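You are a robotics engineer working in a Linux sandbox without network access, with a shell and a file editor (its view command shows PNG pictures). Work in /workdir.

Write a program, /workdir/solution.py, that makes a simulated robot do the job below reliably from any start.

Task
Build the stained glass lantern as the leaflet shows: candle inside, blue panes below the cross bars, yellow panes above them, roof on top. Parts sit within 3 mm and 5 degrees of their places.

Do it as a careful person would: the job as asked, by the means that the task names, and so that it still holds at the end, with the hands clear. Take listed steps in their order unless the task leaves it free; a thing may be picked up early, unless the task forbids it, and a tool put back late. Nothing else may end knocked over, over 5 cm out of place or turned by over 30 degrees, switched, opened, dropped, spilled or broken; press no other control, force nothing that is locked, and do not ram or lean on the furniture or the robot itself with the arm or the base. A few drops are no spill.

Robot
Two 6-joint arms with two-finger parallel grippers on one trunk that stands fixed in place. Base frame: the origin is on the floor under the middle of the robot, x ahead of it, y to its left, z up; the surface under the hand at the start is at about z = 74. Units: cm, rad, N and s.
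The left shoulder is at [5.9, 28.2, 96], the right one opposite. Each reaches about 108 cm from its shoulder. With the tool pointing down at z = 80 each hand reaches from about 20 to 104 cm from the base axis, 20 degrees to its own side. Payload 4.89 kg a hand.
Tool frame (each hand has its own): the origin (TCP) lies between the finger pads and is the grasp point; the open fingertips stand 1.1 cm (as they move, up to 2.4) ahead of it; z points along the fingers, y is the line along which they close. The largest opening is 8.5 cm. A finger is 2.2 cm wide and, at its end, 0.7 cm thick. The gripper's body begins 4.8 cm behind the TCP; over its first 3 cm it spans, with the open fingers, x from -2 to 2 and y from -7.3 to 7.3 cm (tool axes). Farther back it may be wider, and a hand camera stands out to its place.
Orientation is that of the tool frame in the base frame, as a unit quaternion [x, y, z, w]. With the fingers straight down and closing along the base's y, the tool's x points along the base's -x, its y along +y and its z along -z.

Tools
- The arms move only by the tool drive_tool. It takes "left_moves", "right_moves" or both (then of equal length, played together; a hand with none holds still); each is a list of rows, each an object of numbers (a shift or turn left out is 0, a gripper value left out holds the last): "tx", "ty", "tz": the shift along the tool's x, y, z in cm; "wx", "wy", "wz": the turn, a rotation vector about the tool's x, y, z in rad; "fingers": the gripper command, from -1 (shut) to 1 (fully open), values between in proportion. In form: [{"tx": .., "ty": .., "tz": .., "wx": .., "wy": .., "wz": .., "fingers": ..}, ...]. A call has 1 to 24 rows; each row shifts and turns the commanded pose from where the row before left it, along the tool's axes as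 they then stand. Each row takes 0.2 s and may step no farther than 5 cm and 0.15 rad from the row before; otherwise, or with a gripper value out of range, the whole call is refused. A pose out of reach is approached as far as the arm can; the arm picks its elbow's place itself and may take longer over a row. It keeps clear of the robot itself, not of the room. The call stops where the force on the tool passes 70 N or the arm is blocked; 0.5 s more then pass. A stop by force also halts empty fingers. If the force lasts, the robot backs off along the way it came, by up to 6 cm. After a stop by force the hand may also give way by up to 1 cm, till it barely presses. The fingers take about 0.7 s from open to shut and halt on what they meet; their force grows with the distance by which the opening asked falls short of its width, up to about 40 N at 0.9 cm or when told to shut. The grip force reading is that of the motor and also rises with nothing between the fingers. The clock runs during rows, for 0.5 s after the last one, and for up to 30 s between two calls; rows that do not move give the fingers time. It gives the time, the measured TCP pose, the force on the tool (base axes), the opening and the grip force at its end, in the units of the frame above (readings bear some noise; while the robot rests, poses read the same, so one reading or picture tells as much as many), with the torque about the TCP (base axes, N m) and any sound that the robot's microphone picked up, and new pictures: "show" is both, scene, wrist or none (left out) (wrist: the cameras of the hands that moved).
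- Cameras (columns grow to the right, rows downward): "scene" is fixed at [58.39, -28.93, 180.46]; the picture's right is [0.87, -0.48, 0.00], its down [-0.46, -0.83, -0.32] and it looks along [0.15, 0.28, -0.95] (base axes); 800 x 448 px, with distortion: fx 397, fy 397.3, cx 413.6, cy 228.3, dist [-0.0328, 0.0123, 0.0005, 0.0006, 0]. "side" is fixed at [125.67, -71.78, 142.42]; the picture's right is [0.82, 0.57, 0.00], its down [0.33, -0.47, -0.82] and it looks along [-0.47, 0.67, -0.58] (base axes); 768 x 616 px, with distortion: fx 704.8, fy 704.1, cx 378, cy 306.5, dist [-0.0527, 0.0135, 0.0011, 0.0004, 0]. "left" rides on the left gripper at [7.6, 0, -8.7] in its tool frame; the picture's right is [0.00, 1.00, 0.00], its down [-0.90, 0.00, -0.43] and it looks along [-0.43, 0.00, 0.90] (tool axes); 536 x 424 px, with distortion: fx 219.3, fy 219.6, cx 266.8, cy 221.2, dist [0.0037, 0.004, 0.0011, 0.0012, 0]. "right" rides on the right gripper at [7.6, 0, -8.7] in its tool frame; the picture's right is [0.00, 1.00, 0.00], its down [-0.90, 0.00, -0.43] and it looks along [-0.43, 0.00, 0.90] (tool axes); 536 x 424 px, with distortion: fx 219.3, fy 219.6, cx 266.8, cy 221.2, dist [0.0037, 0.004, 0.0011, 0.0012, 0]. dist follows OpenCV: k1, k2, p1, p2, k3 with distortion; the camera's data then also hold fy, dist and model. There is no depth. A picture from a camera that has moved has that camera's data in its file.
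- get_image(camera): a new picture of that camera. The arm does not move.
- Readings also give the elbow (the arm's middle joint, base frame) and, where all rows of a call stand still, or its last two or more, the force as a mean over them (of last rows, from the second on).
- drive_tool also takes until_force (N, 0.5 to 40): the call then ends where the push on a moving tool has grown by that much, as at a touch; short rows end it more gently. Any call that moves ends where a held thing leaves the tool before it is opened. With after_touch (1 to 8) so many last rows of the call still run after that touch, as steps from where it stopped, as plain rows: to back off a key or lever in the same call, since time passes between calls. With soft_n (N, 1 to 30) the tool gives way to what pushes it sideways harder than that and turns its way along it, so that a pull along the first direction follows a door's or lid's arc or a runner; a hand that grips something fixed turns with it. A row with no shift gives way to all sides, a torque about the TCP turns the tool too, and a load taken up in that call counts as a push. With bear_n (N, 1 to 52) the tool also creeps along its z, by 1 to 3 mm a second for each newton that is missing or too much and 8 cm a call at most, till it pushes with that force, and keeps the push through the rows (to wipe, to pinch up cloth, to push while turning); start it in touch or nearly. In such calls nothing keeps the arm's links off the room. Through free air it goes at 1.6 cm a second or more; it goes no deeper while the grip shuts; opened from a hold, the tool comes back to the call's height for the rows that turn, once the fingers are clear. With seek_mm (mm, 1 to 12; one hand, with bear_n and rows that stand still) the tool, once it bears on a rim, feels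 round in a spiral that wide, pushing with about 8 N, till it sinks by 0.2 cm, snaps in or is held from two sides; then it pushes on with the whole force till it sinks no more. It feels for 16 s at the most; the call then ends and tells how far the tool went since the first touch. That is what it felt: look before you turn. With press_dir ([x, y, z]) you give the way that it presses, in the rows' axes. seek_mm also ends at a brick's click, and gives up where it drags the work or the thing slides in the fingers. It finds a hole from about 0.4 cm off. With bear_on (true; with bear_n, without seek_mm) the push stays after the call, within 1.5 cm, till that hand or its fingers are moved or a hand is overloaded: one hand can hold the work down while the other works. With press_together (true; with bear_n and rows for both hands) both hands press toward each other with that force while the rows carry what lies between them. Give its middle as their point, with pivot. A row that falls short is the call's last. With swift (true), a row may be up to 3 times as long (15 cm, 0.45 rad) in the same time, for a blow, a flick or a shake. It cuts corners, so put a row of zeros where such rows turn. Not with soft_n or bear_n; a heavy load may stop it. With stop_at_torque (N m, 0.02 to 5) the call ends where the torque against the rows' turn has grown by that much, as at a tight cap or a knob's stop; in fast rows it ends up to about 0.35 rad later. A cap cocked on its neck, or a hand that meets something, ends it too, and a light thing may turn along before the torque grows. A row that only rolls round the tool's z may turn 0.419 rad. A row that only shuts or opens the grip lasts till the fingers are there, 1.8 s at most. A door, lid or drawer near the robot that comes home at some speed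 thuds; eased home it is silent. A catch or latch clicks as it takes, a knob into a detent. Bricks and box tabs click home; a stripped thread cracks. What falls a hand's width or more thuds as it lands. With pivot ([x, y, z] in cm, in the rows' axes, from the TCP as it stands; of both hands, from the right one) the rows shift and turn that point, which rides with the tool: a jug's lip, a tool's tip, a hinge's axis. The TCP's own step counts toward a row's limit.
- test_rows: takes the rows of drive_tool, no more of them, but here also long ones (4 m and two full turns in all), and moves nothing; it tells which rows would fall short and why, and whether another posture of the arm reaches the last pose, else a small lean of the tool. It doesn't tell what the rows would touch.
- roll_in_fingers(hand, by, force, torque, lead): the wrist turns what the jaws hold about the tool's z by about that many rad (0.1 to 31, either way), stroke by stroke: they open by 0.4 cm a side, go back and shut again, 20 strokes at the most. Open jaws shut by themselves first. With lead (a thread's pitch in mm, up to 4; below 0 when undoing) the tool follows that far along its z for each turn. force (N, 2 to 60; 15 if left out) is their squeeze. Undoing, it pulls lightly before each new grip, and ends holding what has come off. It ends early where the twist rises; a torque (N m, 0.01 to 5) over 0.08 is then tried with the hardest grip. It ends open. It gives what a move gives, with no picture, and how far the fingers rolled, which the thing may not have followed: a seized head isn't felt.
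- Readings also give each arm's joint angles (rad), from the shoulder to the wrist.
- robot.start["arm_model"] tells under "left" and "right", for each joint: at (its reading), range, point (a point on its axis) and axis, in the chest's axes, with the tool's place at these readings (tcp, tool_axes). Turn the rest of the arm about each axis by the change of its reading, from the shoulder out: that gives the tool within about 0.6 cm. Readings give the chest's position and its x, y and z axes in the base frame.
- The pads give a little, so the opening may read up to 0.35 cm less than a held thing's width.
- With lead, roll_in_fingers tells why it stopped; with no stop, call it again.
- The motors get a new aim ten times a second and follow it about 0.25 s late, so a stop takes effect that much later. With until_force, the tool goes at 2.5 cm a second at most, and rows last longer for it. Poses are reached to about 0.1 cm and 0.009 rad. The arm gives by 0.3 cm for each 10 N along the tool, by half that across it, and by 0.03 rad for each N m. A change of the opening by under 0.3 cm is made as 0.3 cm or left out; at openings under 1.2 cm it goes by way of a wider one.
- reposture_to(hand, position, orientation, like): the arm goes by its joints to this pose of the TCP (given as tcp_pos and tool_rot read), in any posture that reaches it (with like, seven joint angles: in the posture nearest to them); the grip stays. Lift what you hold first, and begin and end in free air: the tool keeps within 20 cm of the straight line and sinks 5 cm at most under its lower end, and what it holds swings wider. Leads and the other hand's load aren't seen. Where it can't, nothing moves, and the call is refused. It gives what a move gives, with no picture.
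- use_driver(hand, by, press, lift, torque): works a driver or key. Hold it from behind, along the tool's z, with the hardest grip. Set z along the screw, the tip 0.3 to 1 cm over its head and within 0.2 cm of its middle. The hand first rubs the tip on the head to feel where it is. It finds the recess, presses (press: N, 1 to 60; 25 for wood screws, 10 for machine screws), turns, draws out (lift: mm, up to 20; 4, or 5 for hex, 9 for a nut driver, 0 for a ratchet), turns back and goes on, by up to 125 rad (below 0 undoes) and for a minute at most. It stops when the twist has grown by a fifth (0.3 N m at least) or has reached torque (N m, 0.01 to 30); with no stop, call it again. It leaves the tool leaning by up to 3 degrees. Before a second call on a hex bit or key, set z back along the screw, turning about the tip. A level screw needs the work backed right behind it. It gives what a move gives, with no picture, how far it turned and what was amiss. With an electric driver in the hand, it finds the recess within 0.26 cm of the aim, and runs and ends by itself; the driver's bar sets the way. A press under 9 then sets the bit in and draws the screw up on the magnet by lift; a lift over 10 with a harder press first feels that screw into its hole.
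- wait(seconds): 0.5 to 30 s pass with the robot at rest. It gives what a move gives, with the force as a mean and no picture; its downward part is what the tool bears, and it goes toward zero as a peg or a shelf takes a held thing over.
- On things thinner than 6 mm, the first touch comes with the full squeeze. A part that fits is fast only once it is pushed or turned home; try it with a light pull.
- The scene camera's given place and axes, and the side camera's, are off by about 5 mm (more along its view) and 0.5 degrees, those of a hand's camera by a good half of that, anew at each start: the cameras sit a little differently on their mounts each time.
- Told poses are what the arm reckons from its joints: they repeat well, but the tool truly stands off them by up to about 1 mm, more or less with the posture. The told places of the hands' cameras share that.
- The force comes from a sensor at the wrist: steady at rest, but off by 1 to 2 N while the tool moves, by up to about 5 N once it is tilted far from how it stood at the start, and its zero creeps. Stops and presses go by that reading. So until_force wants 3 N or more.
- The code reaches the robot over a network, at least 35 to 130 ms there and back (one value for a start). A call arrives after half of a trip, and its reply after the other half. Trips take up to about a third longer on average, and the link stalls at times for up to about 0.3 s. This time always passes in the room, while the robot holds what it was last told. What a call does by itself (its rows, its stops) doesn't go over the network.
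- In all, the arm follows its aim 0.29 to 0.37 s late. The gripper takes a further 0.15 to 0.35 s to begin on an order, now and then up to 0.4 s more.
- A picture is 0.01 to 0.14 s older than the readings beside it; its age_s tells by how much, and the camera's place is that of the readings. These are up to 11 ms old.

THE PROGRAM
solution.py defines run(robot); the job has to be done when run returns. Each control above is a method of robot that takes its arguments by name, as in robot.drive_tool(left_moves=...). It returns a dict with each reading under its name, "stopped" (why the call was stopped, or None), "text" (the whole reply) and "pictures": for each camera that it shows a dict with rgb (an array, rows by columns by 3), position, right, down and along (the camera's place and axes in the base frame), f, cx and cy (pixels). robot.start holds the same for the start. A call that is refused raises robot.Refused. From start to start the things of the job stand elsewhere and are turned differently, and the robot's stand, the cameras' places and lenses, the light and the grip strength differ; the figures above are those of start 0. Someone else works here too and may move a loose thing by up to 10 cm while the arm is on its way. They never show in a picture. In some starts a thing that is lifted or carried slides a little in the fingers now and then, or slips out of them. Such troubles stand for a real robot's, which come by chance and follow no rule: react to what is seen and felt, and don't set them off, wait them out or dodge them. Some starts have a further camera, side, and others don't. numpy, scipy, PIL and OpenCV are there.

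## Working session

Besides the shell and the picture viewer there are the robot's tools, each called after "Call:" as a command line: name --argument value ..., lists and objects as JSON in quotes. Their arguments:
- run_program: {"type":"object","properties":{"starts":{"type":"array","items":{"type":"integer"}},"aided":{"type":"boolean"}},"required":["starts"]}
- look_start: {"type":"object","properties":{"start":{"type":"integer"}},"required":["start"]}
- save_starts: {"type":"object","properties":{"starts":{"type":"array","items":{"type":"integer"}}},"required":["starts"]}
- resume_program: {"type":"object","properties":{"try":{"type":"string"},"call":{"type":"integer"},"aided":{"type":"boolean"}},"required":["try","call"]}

Start 0 reads:
t: 0.0
left_tcp_pos: [67.17, 28.07, 99.76]
left_tool_rot: [0.0, 1.0, 0.0, 0.0]
left_wrist_force: [0.0, 0.0, 0.0]
left_wrist_torque: [0.0, 0.0, 0.0]
left_width: 8.53
left_grasp_force: 0.0
left_joint angles: [0.009, 0.337, 0.0, 1.55, 1.887, 1.571, 0.009]
left_elbow: [19.98, 41.21, 136.1]
right_tcp_pos: [67.42, -18.26, 100.64]
right_tool_rot: [0.0, 1.0, -0.001, 0.0]
right_wrist_force: [0.0, 0.0, 0.0]
right_wrist_torque: [0.0, 0.0, 0.0]
right_width: 8.53
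right_grasp_force: 0.0
right_joint angles: [0.164, 0.403, 0.0, 1.433, 1.834, 1.573, 0.164]
right_elbow: [22.3, -38.6, 135.11]
chest position: [-0.0, -0.01, 95.98]
chest axes: [[1.0, 0.0, 0.0], [0.0, 1.0, 0.0], [0.0, 0.0, 1.0]]
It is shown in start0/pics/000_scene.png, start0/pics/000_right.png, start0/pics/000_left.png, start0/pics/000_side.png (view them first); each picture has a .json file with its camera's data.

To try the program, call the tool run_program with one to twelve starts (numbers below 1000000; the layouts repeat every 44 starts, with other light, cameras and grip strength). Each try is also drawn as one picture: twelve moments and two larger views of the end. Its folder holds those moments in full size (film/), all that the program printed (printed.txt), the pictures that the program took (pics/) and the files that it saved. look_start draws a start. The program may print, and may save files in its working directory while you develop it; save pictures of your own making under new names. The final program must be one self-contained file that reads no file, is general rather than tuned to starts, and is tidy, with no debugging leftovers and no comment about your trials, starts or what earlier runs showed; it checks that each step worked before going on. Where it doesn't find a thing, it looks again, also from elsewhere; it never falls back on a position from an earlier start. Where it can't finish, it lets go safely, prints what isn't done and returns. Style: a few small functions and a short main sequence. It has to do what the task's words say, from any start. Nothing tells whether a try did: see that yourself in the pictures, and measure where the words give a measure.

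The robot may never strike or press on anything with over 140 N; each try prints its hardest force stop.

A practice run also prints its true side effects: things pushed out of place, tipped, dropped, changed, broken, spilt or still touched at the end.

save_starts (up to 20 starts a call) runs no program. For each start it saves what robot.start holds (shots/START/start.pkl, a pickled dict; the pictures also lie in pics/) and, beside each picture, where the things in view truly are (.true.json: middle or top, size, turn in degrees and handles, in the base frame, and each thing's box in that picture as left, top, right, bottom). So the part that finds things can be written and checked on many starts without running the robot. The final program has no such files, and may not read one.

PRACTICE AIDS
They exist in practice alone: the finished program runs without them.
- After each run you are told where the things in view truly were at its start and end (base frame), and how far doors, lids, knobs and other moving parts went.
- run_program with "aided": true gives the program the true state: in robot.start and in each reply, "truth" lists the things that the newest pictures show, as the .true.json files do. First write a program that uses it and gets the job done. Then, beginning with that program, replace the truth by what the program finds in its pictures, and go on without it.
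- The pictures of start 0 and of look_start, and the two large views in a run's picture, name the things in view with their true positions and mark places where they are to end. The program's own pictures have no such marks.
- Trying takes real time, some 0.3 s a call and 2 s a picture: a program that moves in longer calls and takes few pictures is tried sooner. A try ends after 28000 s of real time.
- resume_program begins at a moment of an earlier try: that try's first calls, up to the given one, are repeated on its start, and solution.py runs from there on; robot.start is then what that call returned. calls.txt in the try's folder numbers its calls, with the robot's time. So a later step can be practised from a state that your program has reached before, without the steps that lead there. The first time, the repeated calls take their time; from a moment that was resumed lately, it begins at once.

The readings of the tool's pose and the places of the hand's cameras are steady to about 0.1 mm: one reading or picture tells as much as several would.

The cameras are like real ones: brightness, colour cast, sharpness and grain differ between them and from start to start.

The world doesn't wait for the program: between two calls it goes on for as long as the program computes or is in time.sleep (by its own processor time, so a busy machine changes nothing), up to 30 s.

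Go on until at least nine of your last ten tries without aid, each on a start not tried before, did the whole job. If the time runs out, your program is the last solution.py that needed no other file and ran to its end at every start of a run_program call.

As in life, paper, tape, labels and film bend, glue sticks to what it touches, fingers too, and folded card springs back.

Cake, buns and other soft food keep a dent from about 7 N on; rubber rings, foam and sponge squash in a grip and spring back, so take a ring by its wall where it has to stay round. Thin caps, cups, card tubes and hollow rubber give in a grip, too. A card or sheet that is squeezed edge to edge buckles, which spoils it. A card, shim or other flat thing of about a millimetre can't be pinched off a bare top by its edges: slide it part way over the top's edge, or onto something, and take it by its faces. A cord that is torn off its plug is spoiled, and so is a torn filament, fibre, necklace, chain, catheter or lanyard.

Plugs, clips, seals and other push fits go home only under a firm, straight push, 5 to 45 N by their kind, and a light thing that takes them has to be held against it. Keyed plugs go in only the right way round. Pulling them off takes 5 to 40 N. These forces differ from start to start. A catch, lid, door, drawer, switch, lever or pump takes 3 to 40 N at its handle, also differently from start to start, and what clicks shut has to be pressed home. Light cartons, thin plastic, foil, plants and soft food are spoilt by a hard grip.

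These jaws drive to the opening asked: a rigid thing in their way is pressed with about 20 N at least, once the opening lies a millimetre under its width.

```bash
cd /workdir; ls -laR . | head -50; for f in start0/pics/*.json; do echo $f; cat $f; echo; done; nproc; free -g; python3 -c "import cv2, scipy, numpy, sys; print(cv2.__version__, scipy.__version__, numpy.__version__, sys.version)"
```

```text
.:
total 16
drwxr-xr-x  4 agent agent 4096 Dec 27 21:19 .
drwxr-xr-x 22 root  root  4096 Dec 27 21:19 ..
drwxr-xr-x  2 agent agent 4096 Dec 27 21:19 pics
drwxr-xr-x  3 agent agent 4096 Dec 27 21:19 start0

./pics:
total 8
drwxr-xr-x 2 agent agent 4096 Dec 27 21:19 .
drwxr-xr-x 4 agent agent 4096 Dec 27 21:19 ..

./start0:
total 12
drwxr-xr-x 3 agent agent 4096 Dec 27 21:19 .
drwxr-xr-x 4 agent agent 4096 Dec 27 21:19 ..
drwxr-xr-x 2 agent agent 4096 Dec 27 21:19 pics

./start0/pics:
total 1816
drwxr-xr-x 2 agent agent   4096 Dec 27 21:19 .
drwxr-xr-x 3 agent agent   4096 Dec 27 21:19 ..
-rw-r--r-- 1 agent agent    268 Jan  1  1970 000_left.json
-rw-r--r-- 1 agent agent 267491 Jan  1  1970 000_left.png
-rw-r--r-- 1 agent agent    272 Jan  1  1970 000_right.json
-rw-r--r-- 1 agent agent 296149 Jan  1  1970 000_right.png
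-rw-r--r-- 1 agent agent    274 Jan  1  1970 000_scene.json
-rw-r--r-- 1 agent agent 592453 Jan  1  1970 000_scene.png
-rw-r--r-- 1 agent agent    274 Jan  1  1970 000_side.json
-rw-r--r-- 1 agent agent 669794 Jan  1  1970 000_side.png
start0/pics/000_left.json
{"position": [59.56, 28.06, 108.44], "right": [-0.0016, 1.0, 0.0006], "down": [0.9033, 0.0013, 0.4291], "along": [0.4291, 0.0012, -0.9033], "f": 219.3, "cx": 266.8, "cy": 221.2, "fy": 219.6, "dist": [0.0037, 0.004, 0.0011, 0.0012, 0], "model": "radial", "age_s": 0.03}
start0/pics/000_right.json
{"position": [59.74, -18.27, 109.24], "right": [-0.0017, 1.0, -0.0009], "down": [0.9034, 0.0019, 0.4288], "along": [0.4288, -0.0001, -0.9034], "f": 219.3, "cx": 266.8, "cy": 221.2, "fy": 219.6, "dist": [0.0037, 0.004, 0.0011, 0.0012, 0], "model": "radial", "age_s": 0.041}
start0/pics/000_scene.json
{"position": [58.39, -28.93, 180.46], "right": [0.8749, -0.4844, 0.0], "down": [-0.4596, -0.8301, -0.3157], "along": [0.1529, 0.2762, -0.9489], "f": 397.0, "cx": 413.6, "cy": 228.3, "fy": 397.3, "dist": [-0.0328, 0.0123, 0.0005, 0.0006, 0], "model": "radial", "age_s": 0.08}
start0/pics/000_side.json
{"position": [125.67, -71.78, 142.42], "right": [0.8202, 0.5721, 0.0], "down": [0.3303, -0.4736, -0.8165], "along": [-0.4671, 0.6697, -0.5774], "f": 704.8, "cx": 378.0, "cy": 306.5, "fy": 704.1, "dist": [-0.0527, 0.0135, 0.0011, 0.0004, 0], "model": "radial", "age_s": 0.09}
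2
               total        used        free      shared  buff/cache   available
Mem:               3           0           3           0           0           3
Swap:              0           0           0
4.12.0 1.16.1 2.3.5 3.13.15 (main, Aug  5 2026, 12:25:43) [GCC 15.3.0]
```

View /workdir/start0/pics/000_scene.png

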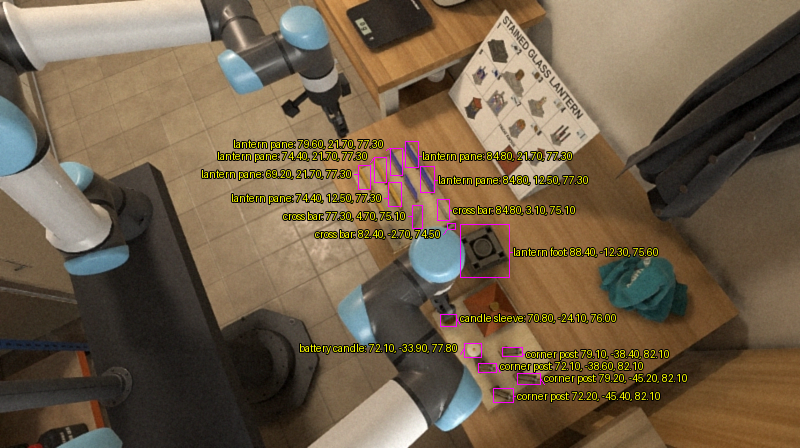

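View /workdir/start0/pics/000_side.png

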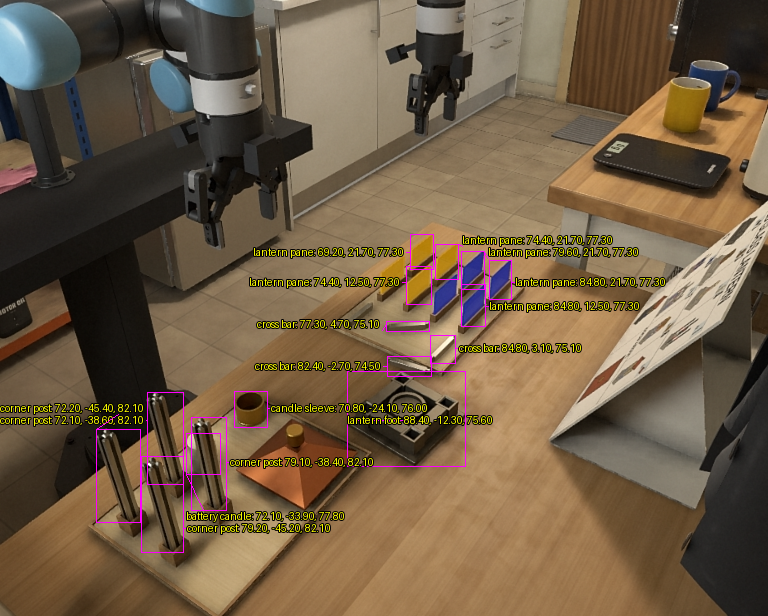

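View /workdir/start0/pics/000_left.png

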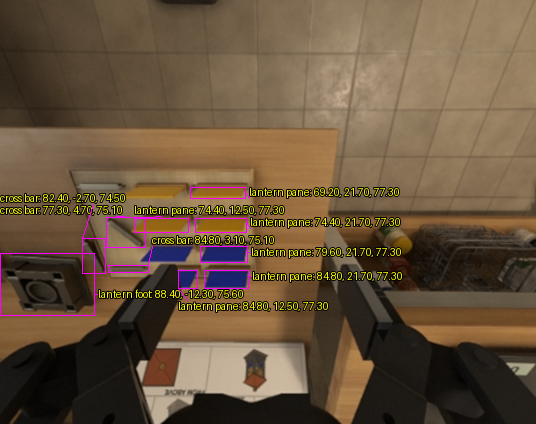

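View /workdir/start0/pics/000_right.png

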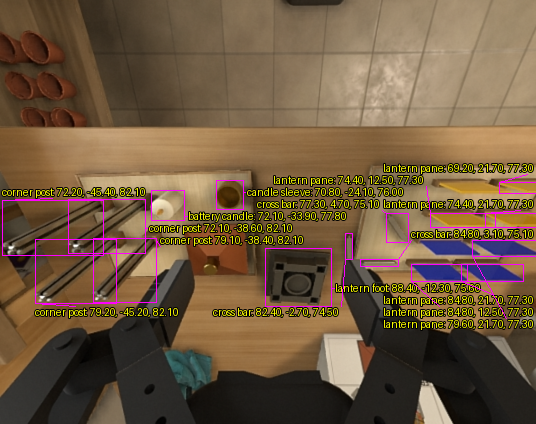

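Call:
save_starts --starts '[0,1,2,3,4,5,6,7,8,9,10,11,12,13,14,15,16,17,18,19]'

```text
shots/0: start.pkl, pics/000_scene.true.json, pics/000_right.true.json, pics/000_left.true.json, pics/000_side.true.json
shots/1: start.pkl, pics/000_scene.true.json, pics/000_right.true.json, pics/000_left.true.json, pics/000_side.true.json
shots/2: start.pkl, pics/000_scene.true.json, pics/000_right.true.json, pics/000_left.true.json, pics/000_side.true.json
shots/3: start.pkl, pics/000_scene.true.json, pics/000_right.true.json, pics/000_left.true.json, pics/000_side.true.json
shots/4: start.pkl, pics/000_scene.true.json, pics/000_right.true.json, pics/000_left.true.json, pics/000_side.true.json
shots/5: start.pkl, pics/000_scene.true.json, pics/000_right.true.json, pics/000_left.true.json, pics/000_side.true.json
shots/6: start.pkl, pics/000_scene.true.json, pics/000_right.true.json, pics/000_left.true.json, pics/000_side.true.json
shots/7: start.pkl, pics/000_scene.true.json, pics/000_right.true.json, pics/000_left.true.json, pics/000_side.true.json
shots/8: start.pkl, pics/000_scene.true.json, pics/000_right.true.json, pics/000_left.true.json, pics/000_side.true.json
shots/9: start.pkl, pics/000_scene.true.json, pics/000_right.true.json, pics/000_left.true.json, pics/000_side.true.json
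shots/10: start.pkl, pics/000_scene.true.json, pics/000_right.true.json, pics/000_left.true.json, pics/000_side.true.json
shots/11: start.pkl, pics/000_scene.true.json, pics/000_right.true.json, pics/000_left.true.json, pics/000_side.true.json
shots/12: start.pkl, pics/000_scene.true.json, pics/000_right.true.json, pics/000_left.true.json, pics/000_side.true.json
shots/13: start.pkl, pics/000_scene.true.json, pics/000_right.true.json, pics/000_left.true.json, pics/000_side.true.json
shots/14: start.pkl, pics/000_scene.true.json, pics/000_right.true.json, pics/000_left.true.json, pics/000_side.true.json
shots/15: start.pkl, pics/000_scene.true.json, pics/000_right.true.json, pics/000_left.true.json, pics/000_side.true.json
shots/16: start.pkl, pics/000_scene.true.json, pics/000_right.true.json, pics/000_left.true.json, pics/000_side.true.json
shots/17: start.pkl, pics/000_scene.true.json, pics/000_right.true.json, pics/000_left.true.json, pics/000_side.true.json
shots/18: start.pkl, pics/000_scene.true.json, pics/000_right.true.json, pics/000_left.true.json, pics/000_side.true.json
shots/19: start.pkl, pics/000_scene.true.json, pics/000_right.true.json, pics/000_left.true.json, pics/000_side.true.json
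```

```bash
cd /workdir; ls shots/0/pics; for c in scene side left right; do echo == $c; cat shots/0/pics/000_$c.true.json; echo; done; python3 -c "
import pickle
s=pickle.load(open('shots/0/start.pkl','rb'))
for k,v in s.items():
    if k=='pictures':
        for c,p in v.items(): print(c,{a:(b.shape if a=='rgb' else b) for a,b in p.items()})
    else: print(k,':',v)
"
```

```text
000_left.json
000_left.png
000_left.true.json
000_right.json
000_right.png
000_right.true.json
000_scene.json
000_scene.png
000_scene.true.json
000_side.json
000_side.png
000_side.true.json
== scene
{"time_s": 0.0, "things": [{"name": "lantern foot", "centre": [88.4, -12.3, 75.6], "size": [11.6, 11.6, 3.2], "yaw": 85.0, "tilt": 0, "foot_top_z": [74.0, 77.2], "box": [460, 224, 509, 277]}, {"name": "candle sleeve", "centre": [70.8, -24.1, 76.0], "size": [4.0, 4.0, 2.8], "yaw": -89.0, "tilt": 0, "foot_top_z": [74.6, 77.4], "box": [440, 314, 456, 326]}, {"name": "battery candle", "centre": [72.1, -33.9, 77.8], "size": [3.4, 3.4, 6.4], "yaw": 177.0, "tilt": 0, "foot_top_z": [74.6, 81.0], "box": [464, 343, 481, 357]}, {"name": "corner post", "centre": [79.1, -38.4, 82.1], "size": [1.4, 1.4, 15.0], "yaw": -89.0, "tilt": 0, "foot_top_z": [74.6, 89.6], "box": [502, 347, 522, 356]}, {"name": "lantern pane", "centre": [84.8, 21.7, 77.3], "size": [6.9, 0.3, 5.4], "yaw": -90.0, "tilt": 0, "foot_top_z": [74.6, 80.0], "box": [405, 141, 418, 167]}, {"name": "lantern pane", "centre": [74.4, 21.7, 77.3], "size": [6.9, 0.3, 5.4], "yaw": -90.0, "tilt": 0, "foot_top_z": [74.6, 80.0], "box": [374, 157, 386, 182]}, {"name": "cross bar", "centre": [84.8, 3.1, 75.1], "size": [6.9, 0.9, 1.0], "yaw": -90.0, "tilt": 0, "foot_top_z": [74.6, 75.6], "box": [437, 199, 449, 220]}, {"name": "corner post", "centre": [79.2, -45.2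, 82.1], "size": [1.4, 1.4, 15.0], "yaw": -89.0, "tilt": 0, "foot_top_z": [74.6, 89.6], "box": [517, 373, 540, 384]}, {"name": "lantern pane", "centre": [84.8, 12.5, 77.3], "size": [6.9, 0.3, 5.4], "yaw": -90.0, "tilt": 0, "foot_top_z": [74.6, 80.0], "box": [420, 166, 434, 192]}, {"name": "lantern pane", "centre": [74.4, 12.5, 77.3], "size": [6.9, 0.3, 5.4], "yaw": -90.0, "tilt": 0, "foot_top_z": [74.6, 80.0], "box": [388, 182, 401, 206]}, {"name": "cross bar", "centre": [77.3, 4.7, 75.1], "size": [6.9, 0.9, 1.0], "yaw": 41.0, "tilt": 0, "foot_top_z": [74.6, 75.6], "box": [412, 205, 422, 228]}, {"name": "corner post", "centre": [72.1, -38.6, 82.1], "size": [1.4, 1.4, 15.0], "yaw": -89.0, "tilt": 0, "foot_top_z": [74.6, 89.6], "box": [478, 363, 496, 372]}, {"name": "lantern pane", "centre": [79.6, 21.7, 77.3], "size": [6.9, 0.3, 5.4], "yaw": -90.0, "tilt": 0, "foot_top_z": [74.6, 80.0], "box": [390, 148, 402, 175]}, {"name": "lantern pane", "centre": [69.2, 21.7, 77.3], "size": [6.9, 0.3, 5.4], "yaw": -90.0, "tilt": 0, "foot_top_z": [74.6, 80.0], "box": [358, 165, 370, 189]}, {"name": "cross bar", "centre": [82.4, -2.7, 74.5], "size": [6.9, 0.9, 1.0], "yaw": 9.0, "tilt": 0, "foot_top_z": [74.0, 75.0], "box": [447, 223, 455, 229]}, {"name": "corner post", "centre": [72.2, -45.4, 82.1], "size": [1.4, 1.4, 15.0], "yaw": -89.0, "tilt": 0, "foot_top_z": [74.6, 89.6], "box": [493, 388, 513, 402]}]}
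== side
{"time_s": 0.0, "things": [{"name": "lantern foot", "centre": [88.4, -12.3, 75.6], "size": [11.6, 11.6, 3.2], "yaw": 85.0, "tilt": 0, "foot_top_z": [74.0, 77.2], "box": [347, 371, 465, 466]}, {"name": "candle sleeve", "centre": [70.8, -24.1, 76.0], "size": [4.0, 4.0, 2.8], "yaw": -89.0, "tilt": 0, "foot_top_z": [74.6, 77.4], "box": [234, 391, 267, 427]}, {"name": "battery candle", "centre": [72.1, -33.9, 77.8], "size": [3.4, 3.4, 6.4], "yaw": 177.0, "tilt": 0, "foot_top_z": [74.6, 81.0], "box": [186, 433, 220, 474]}, {"name": "corner post", "centre": [79.1, -38.4, 82.1], "size": [1.4, 1.4, 15.0], "yaw": -89.0, "tilt": 0, "foot_top_z": [74.6, 89.6], "box": [191, 417, 226, 510]}, {"name": "lantern pane", "centre": [84.8, 21.7, 77.3], "size": [6.9, 0.3, 5.4], "yaw": -90.0, "tilt": 0, "foot_top_z": [74.6, 80.0], "box": [489, 260, 511, 299]}, {"name": "lantern pane", "centre": [74.4, 21.7, 77.3], "size": [6.9, 0.3, 5.4], "yaw": -90.0, "tilt": 0, "foot_top_z": [74.6, 80.0], "box": [435, 244, 458, 279]}, {"name": "cross bar", "centre": [84.8, 3.1, 75.1], "size": [6.9, 0.9, 1.0], "yaw": -90.0, "tilt": 0, "foot_top_z": [74.6, 75.6], "box": [430, 335, 455, 363]}, {"name": "corner post", "centre": [79.2, -45.2, 82.1], "size": [1.4, 1.4, 15.0], "yaw": -89.0, "tilt": 0, "foot_top_z": [74.6, 89.6], "box": [141, 456, 183, 552]}, {"name": "lantern pane", "centre": [84.8, 12.5, 77.3], "size": [6.9, 0.3, 5.4], "yaw": -90.0, "tilt": 0, "foot_top_z": [74.6, 80.0], "box": [461, 284, 485, 326]}, {"name": "lantern pane", "centre": [74.4, 12.5, 77.3], "size": [6.9, 0.3, 5.4], "yaw": -90.0, "tilt": 0, "foot_top_z": [74.6, 80.0], "box": [406, 266, 431, 304]}, {"name": "cross bar", "centre": [77.3, 4.7, 75.1], "size": [6.9, 0.9, 1.0], "yaw": 41.0, "tilt": 0, "foot_top_z": [74.6, 75.6], "box":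 [386, 321, 429, 331]}, {"name": "corner post", "centre": [72.1, -38.6, 82.1], "size": [1.4, 1.4, 15.0], "yaw": -89.0, "tilt": 0, "foot_top_z": [74.6, 89.6], "box": [147, 392, 183, 484]}, {"name": "lantern pane", "centre": [79.6, 21.7, 77.3], "size": [6.9, 0.3, 5.4], "yaw": -90.0, "tilt": 0, "foot_top_z": [74.6, 80.0], "box": [461, 251, 484, 289]}, {"name": "lantern pane", "centre": [69.2, 21.7, 77.3], "size": [6.9, 0.3, 5.4], "yaw": -90.0, "tilt": 0, "foot_top_z": [74.6, 80.0], "box": [410, 234, 433, 269]}, {"name": "cross bar", "centre": [82.4, -2.7, 74.5], "size": [6.9, 0.9, 1.0], "yaw": 9.0, "tilt": 0, "foot_top_z": [74.0, 75.0], "box": [387, 356, 431, 376]}, {"name": "corner post", "centre": [72.2, -45.4, 82.1], "size": [1.4, 1.4, 15.0], "yaw": -89.0, "tilt": 0, "foot_top_z": [74.6, 89.6], "box": [96, 429, 140, 522]}]}
== left
{"time_s": 0.0, "things": [{"name": "lantern foot", "centre": [88.4, -12.3, 75.6], "size": [11.6, 11.6, 3.2], "yaw": 85.0, "tilt": 0, "foot_top_z": [74.0, 77.2], "box": [0, 253, 94, 315]}, {"name": "candle sleeve", "centre": [70.8, -24.1, 76.0], "size": [4.0, 4.0, 2.8], "yaw": -89.0, "tilt": 0, "foot_top_z": [74.6, 77.4]}, {"name": "battery candle", "centre": [72.1, -33.9, 77.8], "size": [3.4, 3.4, 6.4], "yaw": 177.0, "tilt": 0, "foot_top_z": [74.6, 81.0]}, {"name": "corner post", "centre": [79.1, -38.4, 82.1], "size": [1.4, 1.4, 15.0], "yaw": -89.0, "tilt": 0, "foot_top_z": [74.6, 89.6]}, {"name": "lantern pane", "centre": [84.8, 21.7, 77.3], "size": [6.9, 0.3, 5.4], "yaw": -90.0, "tilt": 0, "foot_top_z": [74.6, 80.0], "box": [204, 270, 248, 288]}, {"name": "lantern pane", "centre": [74.4, 21.7, 77.3], "size": [6.9, 0.3, 5.4], "yaw": -90.0, "tilt": 0, "foot_top_z": [74.6, 80.0], "box": [195, 218, 246, 232]}, {"name": "cross bar", "centre": [84.8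, 3.1, 75.1], "size": [6.9, 0.9, 1.0], "yaw": -90.0, "tilt": 0, "foot_top_z": [74.6, 75.6], "box": [108, 265, 148, 272]}, {"name": "corner post", "centre": [79.2, -45.2, 82.1], "size": [1.4, 1.4, 15.0], "yaw": -89.0, "tilt": 0, "foot_top_z": [74.6, 89.6]}, {"name": "lantern pane", "centre": [84.8, 12.5, 77.3], "size": [6.9, 0.3, 5.4], "yaw": -90.0, "tilt": 0, "foot_top_z": [74.6, 80.0], "box": [178, 270, 197, 288]}, {"name": "lantern pane", "centre": [74.4, 12.5, 77.3], "size": [6.9, 0.3, 5.4], "yaw": -90.0, "tilt": 0, "foot_top_z": [74.6, 80.0], "box": [134, 218, 188, 232]}, {"name": "cross bar", "centre": [77.3, 4.7, 75.1], "size": [6.9, 0.9, 1.0], "yaw": 41.0, "tilt": 0, "foot_top_z": [74.6, 75.6], "box": [106, 217, 145, 247]}, {"name": "corner post", "centre": [72.1, -38.6, 82.1], "size": [1.4, 1.4, 15.0], "yaw": -89.0, "tilt": 0, "foot_top_z": [74.6, 89.6]}, {"name": "lantern pane", "centre": [79.6, 21.7, 77.3], "size": [6.9, 0.3, 5.4], "yaw": -90.0, "tilt": 0, "foot_top_z": [74.6, 80.0], "box": [200, 246, 247, 262]}, {"name": "lantern pane", "centre": [69.2, 21.7, 77.3], "size": [6.9, 0.3, 5.4], "yaw": -90.0, "tilt": 0, "foot_top_z": [74.6, 80.0], "box": [190, 187, 245, 198]}, {"name": "cross bar", "centre": [82.4, -2.7, 74.5], "size": [6.9, 0.9, 1.0], "yaw": 9.0, "tilt": 0, "foot_top_z": [74.0, 75.0], "box": [82, 238, 105, 273]}, {"name": "corner post", "centre": [72.2, -45.4, 82.1], "size": [1.4, 1.4, 15.0], "yaw": -89.0, "tilt": 0, "foot_top_z": [74.6, 89.6]}]}
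== right
{"time_s": 0.0, "things": [{"name": "lantern foot", "centre": [88.4, -12.3, 75.6], "size": [11.6, 11.6, 3.2], "yaw": 85.0, "tilt": 0, "foot_top_z": [74.0, 77.2], "box": [265, 248, 331, 306]}, {"name": "candle sleeve", "centre": [70.8, -24.1, 76.0], "size": [4.0, 4.0, 2.8], "yaw": -89.0, "tilt": 0, "foot_top_z": [74.6, 77.4], "box": [216, 180, 243, 209]}, {"name": "battery candle", "centre": [72.1, -33.9, 77.8], "size": [3.4, 3.4, 6.4], "yaw": 177.0, "tilt": 0, "foot_top_z": [74.6, 81.0], "box": [151, 190, 184, 220]}, {"name": "corner post", "centre": [79.1, -38.4, 82.1], "size": [1.4, 1.4, 15.0], "yaw": -89.0, "tilt": 0, "foot_top_z": [74.6, 89.6], "box": [93, 238, 156, 302]}, {"name": "lantern pane", "centre": [84.8, 21.7, 77.3], "size": [6.9, 0.3, 5.4], "yaw": -90.0, "tilt": 0, "foot_top_z": [74.6, 80.0], "box": [461, 264, 523, 281]}, {"name": "lantern pane", "centre": [74.4, 21.7, 77.3], "size": [6.9, 0.3, 5.4], "yaw": -90.0, "tilt": 0, "foot_top_z": [74.6, 80.0], "box": [485, 213, 555, 227]}, {"name": "cross bar", "centre": [84.8, 3.1, 75.1], "size": [6.9, 0.9, 1.0], "yaw": -90.0, "tilt": 0, "foot_top_z": [74.6, 75.6], "box": [360, 259, 398, 266]}, {"name": "corner post", "centre": [79.2, -45.2, 82.1], "size": [1.4, 1.4, 15.0], "yaw": -89.0, "tilt": 0, "foot_top_z": [74.6, 89.6], "box": [35, 239, 116, 303]}, {"name": "lantern pane", "centre": [84.8, 12.5, 77.3], "size": [6.9, 0.3, 5.4], "yaw": -90.0, "tilt": 0, "foot_top_z": [74.6, 80.0], "box": [411, 264, 467, 281]}, {"name": "lantern pane", "centre": [74.4, 12.5, 77.3], "size": [6.9, 0.3, 5.4], "yaw": -90.0, "tilt": 0, "foot_top_z": [74.6, 80.0], "box": [430, 213, 495, 227]}, {"name": "cross bar", "centre": [77.3, 4.7, 75.1], "size": [6.9, 0.9, 1.0], "yaw": 41.0, "tilt": 0, "foot_top_z": [74.6, 75.6], "box":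 [386, 213, 408, 242]}, {"name": "corner post", "centre": [72.1, -38.6, 82.1], "size": [1.4, 1.4, 15.0], "yaw": -89.0, "tilt": 0, "foot_top_z": [74.6, 89.6], "box": [68, 199, 145, 253]}, {"name": "lantern pane", "centre": [79.6, 21.7, 77.3], "size": [6.9, 0.3, 5.4], "yaw": -90.0, "tilt": 0, "foot_top_z": [74.6, 80.0], "box": [472, 240, 540, 256]}, {"name": "lantern pane", "centre": [69.2, 21.7, 77.3], "size": [6.9, 0.3, 5.4], "yaw": -90.0, "tilt": 0, "foot_top_z": [74.6, 80.0], "box": [499, 182, 555, 193]}, {"name": "cross bar", "centre": [82.4, -2.7, 74.5], "size": [6.9, 0.9, 1.0], "yaw": 9.0, "tilt": 0, "foot_top_z": [74.0, 75.0], "box": [345, 233, 352, 259]}, {"name": "corner post", "centre": [72.2, -45.4, 82.1], "size": [1.4, 1.4, 15.0], "yaw": -89.0, "tilt": 0, "foot_top_z": [74.6, 89.6], "box": [2, 200, 103, 255]}]}
stopped : None
text : t: 0.0
left_tcp_pos: [67.17, 28.07, 99.76]
left_tool_rot: [0.0, 1.0, 0.0, 0.0]
left_wrist_force: [0.0, 0.0, 0.0]
left_wrist_torque: [0.0, 0.0, 0.0]
left_width: 8.53
left_grasp_force: 0.0
left_joint angles: [0.009, 0.337, 0.0, 1.55, 1.887, 1.571, 0.009]
left_elbow: [19.98, 41.21, 136.1]
right_tcp_pos: [67.42, -18.26, 100.64]
right_tool_rot: [0.0, 1.0, -0.001, 0.0]
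right_wrist_force: [0.0, 0.0, 0.0]
right_wrist_torque: [0.0, 0.0, 0.0]
right_width: 8.53
right_grasp_force: 0.0
right_joint angles: [0.164, 0.403, 0.0, 1.433, 1.834, 1.573, 0.164]
right_elbow: [22.3, -38.6, 135.11]
chest position: [-0.0, -0.01, 95.98]
chest axes: [[1.0, 0.0, 0.0], [0.0, 1.0, 0.0], [0.0, 0.0, 1.0]]
t : 0.0
left_tcp_pos : [67.17, 28.07, 99.76]
left_tool_rot : [0.0, 1.0, 0.0, 0.0]
left_wrist_force : [0.0, 0.0, 0.0]
left_wrist_torque : [0.0, 0.0, 0.0]
left_width : 8.53
left_grasp_force : 0.0
left_joint angles : [0.009, 0.337, 0.0, 1.55, 1.887, 1.571, 0.009]
left_elbow : [19.98, 41.21, 136.1]
right_tcp_pos : [67.42, -18.26, 100.64]
right_tool_rot : [0.0, 1.0, -0.001, 0.0]
right_wrist_force : [0.0, 0.0, 0.0]
right_wrist_torque : [0.0, 0.0, 0.0]
right_width : 8.53
right_grasp_force : 0.0
right_joint angles : [0.164, 0.403, 0.0, 1.433, 1.834, 1.573, 0.164]
right_elbow : [22.3, -38.6, 135.11]
chest position : [-0.0, -0.01, 95.98]
chest axes : [[1.0, 0.0, 0.0], [0.0, 1.0, 0.0], [0.0, 0.0, 1.0]]
scene {'position': array([ 58.39, -28.93, 180.46]), 'right': array([ 0.8749, -0.4844,  0.    ]), 'down': array([-0.4596, -0.8301, -0.3157]), 'along': array([ 0.1529,  0.2762, -0.9489]), 'f': 397.0, 'cx': 413.6, 'cy': 228.3, 'fy': 397.3, 'dist': array([-0.0328,  0.0123,  0.0005,  0.0006,  0.    ]), 'model': 'radial', 'age_s': 0.08, 'rgb': (448, 800, 3)}
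right {'position': array([ 59.74, -18.27, 109.24]), 'right': array([-1.7e-03,  1.0e+00, -9.0e-04]), 'down': array([0.9034, 0.0019, 0.4288]), 'along': array([ 4.288e-01, -1.000e-04, -9.034e-01]), 'f': 219.3, 'cx': 266.8, 'cy': 221.2, 'fy': 219.6, 'dist': array([0.0037, 0.004 , 0.0011, 0.0012, 0.    ]), 'model': 'radial', 'age_s': 0.041, 'rgb': (424, 536, 3)}
left {'position': array([ 59.56,  28.06, 108.44]), 'right': array([-1.6e-03,  1.0e+00,  6.0e-04]), 'down': array([0.9033, 0.0013, 0.4291]), 'along': array([ 0.4291,  0.0012, -0.9033]), 'f': 219.3, 'cx': 266.8, 'cy': 221.2, 'fy': 219.6, 'dist': array([0.0037, 0.004 , 0.0011, 0.0012, 0.    ]), 'model': 'radial', 'age_s': 0.03, 'rgb': (424, 536, 3)}
side {'position': array([125.67, -71.78, 142.42]), 'right': array([0.8202, 0.5721, 0.    ]), 'down': array([ 0.3303, -0.4736, -0.8165]), 'along': array([-0.4671,  0.6697, -0.5774]), 'f': 704.8, 'cx': 378.0, 'cy': 306.5, 'fy': 704.1, 'dist': array([-0.0527,  0.0135,  0.0011,  0.0004,  0.    ]), 'model': 'radial', 'age_s': 0.09, 'rgb': (616, 768, 3)}
arm_model : {'left': {'at': [0.00873, 0.3365, 0.0, 1.54985, 1.88635, 1.57097, 0.00855], 'range': [[-2.96706, 2.96706], [-1.65806, 1.95477], [0.0, 0.0], [0.03491, 2.86234], [-1.15192, 4.76475], [-2.96706, 2.96706], [-3.05433, 3.05433]], 'point': [[6.0, 42.0, 0.0], [5.88, 28.2, 0.0], [5.88, 28.2, 0.0], [20.03, 41.18, 40.12], [57.29, 40.85, 27.95], [57.18, 28.15, 27.95], [67.18, 28.06, 17.95]], 'axis': [[0.0, 0.0, -1.0], [0.0088, 1.0, 0.0], [0.0, 0.0, 0.0], [0.0088, 1.0, 0.0], [-0.0088, -1.0, 0.0], [1.0, -0.0088, 0.0], [0.0, -0.0002, 1.0]], 'slides': [False, False, False, False, False, False, False], 'tcp': [67.18, 28.07, 3.74], 'tool_axes': [[-1.0, 0.0003, 0.0], [0.0003, 1.0, 0.0002], [0.0, 0.0002, -1.0]]}, 'right': {'at': [0.16424,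 0.40282, 0.0, 1.43257, 1.83469, 1.57202, 0.16458], 'range': [[-2.96706, 2.96706], [-1.65806, 1.95477], [0.0, 0.0], [0.03491, 2.86234], [-1.15192, 4.76475], [-2.96706, 2.96706], [-3.05433, 3.05433]], 'point': [[6.0, -42.0, 0.0], [3.74, -28.39, 0.0], [3.74, -28.39, 0.0], [22.32, -38.59, 39.1], [59.65, -32.4, 28.85], [57.57, -19.87, 28.85], [67.44, -18.25, 18.84]], 'axis': [[0.0, 0.0, 1.0], [-0.1635, 0.9865, 0.0], [0.0, 0.0, 0.0], [-0.1635, 0.9865, 0.0], [0.1635, -0.9865, 0.0], [-0.9865, -0.1635, 0.0006], [-0.0004, -0.0013, -1.0]], 'slides': [False, False, False, False, False, False, False], 'tcp': [67.43, -18.27, 4.64], 'tool_axes': [[-1.0, 0.0004, 0.0004], [0.0004, 1.0, -0.0013], [-0.0004, -0.0013, -1.0]]}}
```

Call:
save_starts --starts '[20,21,22,23,24,25,26,27,28,29,30,31,32,33,34,35,36,37,38,39]'

```text
shots/20: start.pkl, pics/000_scene.true.json, pics/000_right.true.json, pics/000_left.true.json, pics/000_side.true.json
shots/21: start.pkl, pics/000_scene.true.json, pics/000_right.true.json, pics/000_left.true.json, pics/000_side.true.json
shots/22: start.pkl, pics/000_scene.true.json, pics/000_right.true.json, pics/000_left.true.json, pics/000_side.true.json
shots/23: start.pkl, pics/000_scene.true.json, pics/000_right.true.json, pics/000_left.true.json, pics/000_side.true.json
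shots/24: start.pkl, pics/000_scene.true.json, pics/000_right.true.json, pics/000_left.true.json, pics/000_side.true.json
shots/25: start.pkl, pics/000_scene.true.json, pics/000_right.true.json, pics/000_left.true.json, pics/000_side.true.json
shots/26: start.pkl, pics/000_scene.true.json, pics/000_right.true.json, pics/000_left.true.json, pics/000_side.true.json
shots/27: start.pkl, pics/000_scene.true.json, pics/000_right.true.json, pics/000_left.true.json, pics/000_side.true.json
shots/28: start.pkl, pics/000_scene.true.json, pics/000_right.true.json, pics/000_left.true.json, pics/000_side.true.json
shots/29: start.pkl, pics/000_scene.true.json, pics/000_right.true.json, pics/000_left.true.json, pics/000_side.true.json
shots/30: start.pkl, pics/000_scene.true.json, pics/000_right.true.json, pics/000_left.true.json, pics/000_side.true.json
shots/31: start.pkl, pics/000_scene.true.json, pics/000_right.true.json, pics/000_left.true.json, pics/000_side.true.json
shots/32: start.pkl, pics/000_scene.true.json, pics/000_right.true.json, pics/000_left.true.json, pics/000_side.true.json
shots/33: start.pkl, pics/000_scene.true.json, pics/000_right.true.json, pics/000_left.true.json, pics/000_side.true.json
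shots/34: start.pkl, pics/000_scene.true.json, pics/000_right.true.json, pics/000_left.true.json, pics/000_side.true.json
shots/35: start.pkl, pics/000_scene.true.json, pics/000_right.true.json, pics/000_left.true.json, pics/000_side.true.json
shots/36: start.pkl, pics/000_scene.true.json, pics/000_right.true.json, pics/000_left.true.json, pics/000_side.true.json
shots/37: start.pkl, pics/000_scene.true.json, pics/000_right.true.json, pics/000_left.true.json, pics/000_side.true.json
shots/38: start.pkl, pics/000_scene.true.json, pics/000_right.true.json, pics/000_left.true.json, pics/000_side.true.json
shots/39: start.pkl, pics/000_scene.true.json, pics/000_right.true.json, pics/000_left.true.json, pics/000_side.true.json
```

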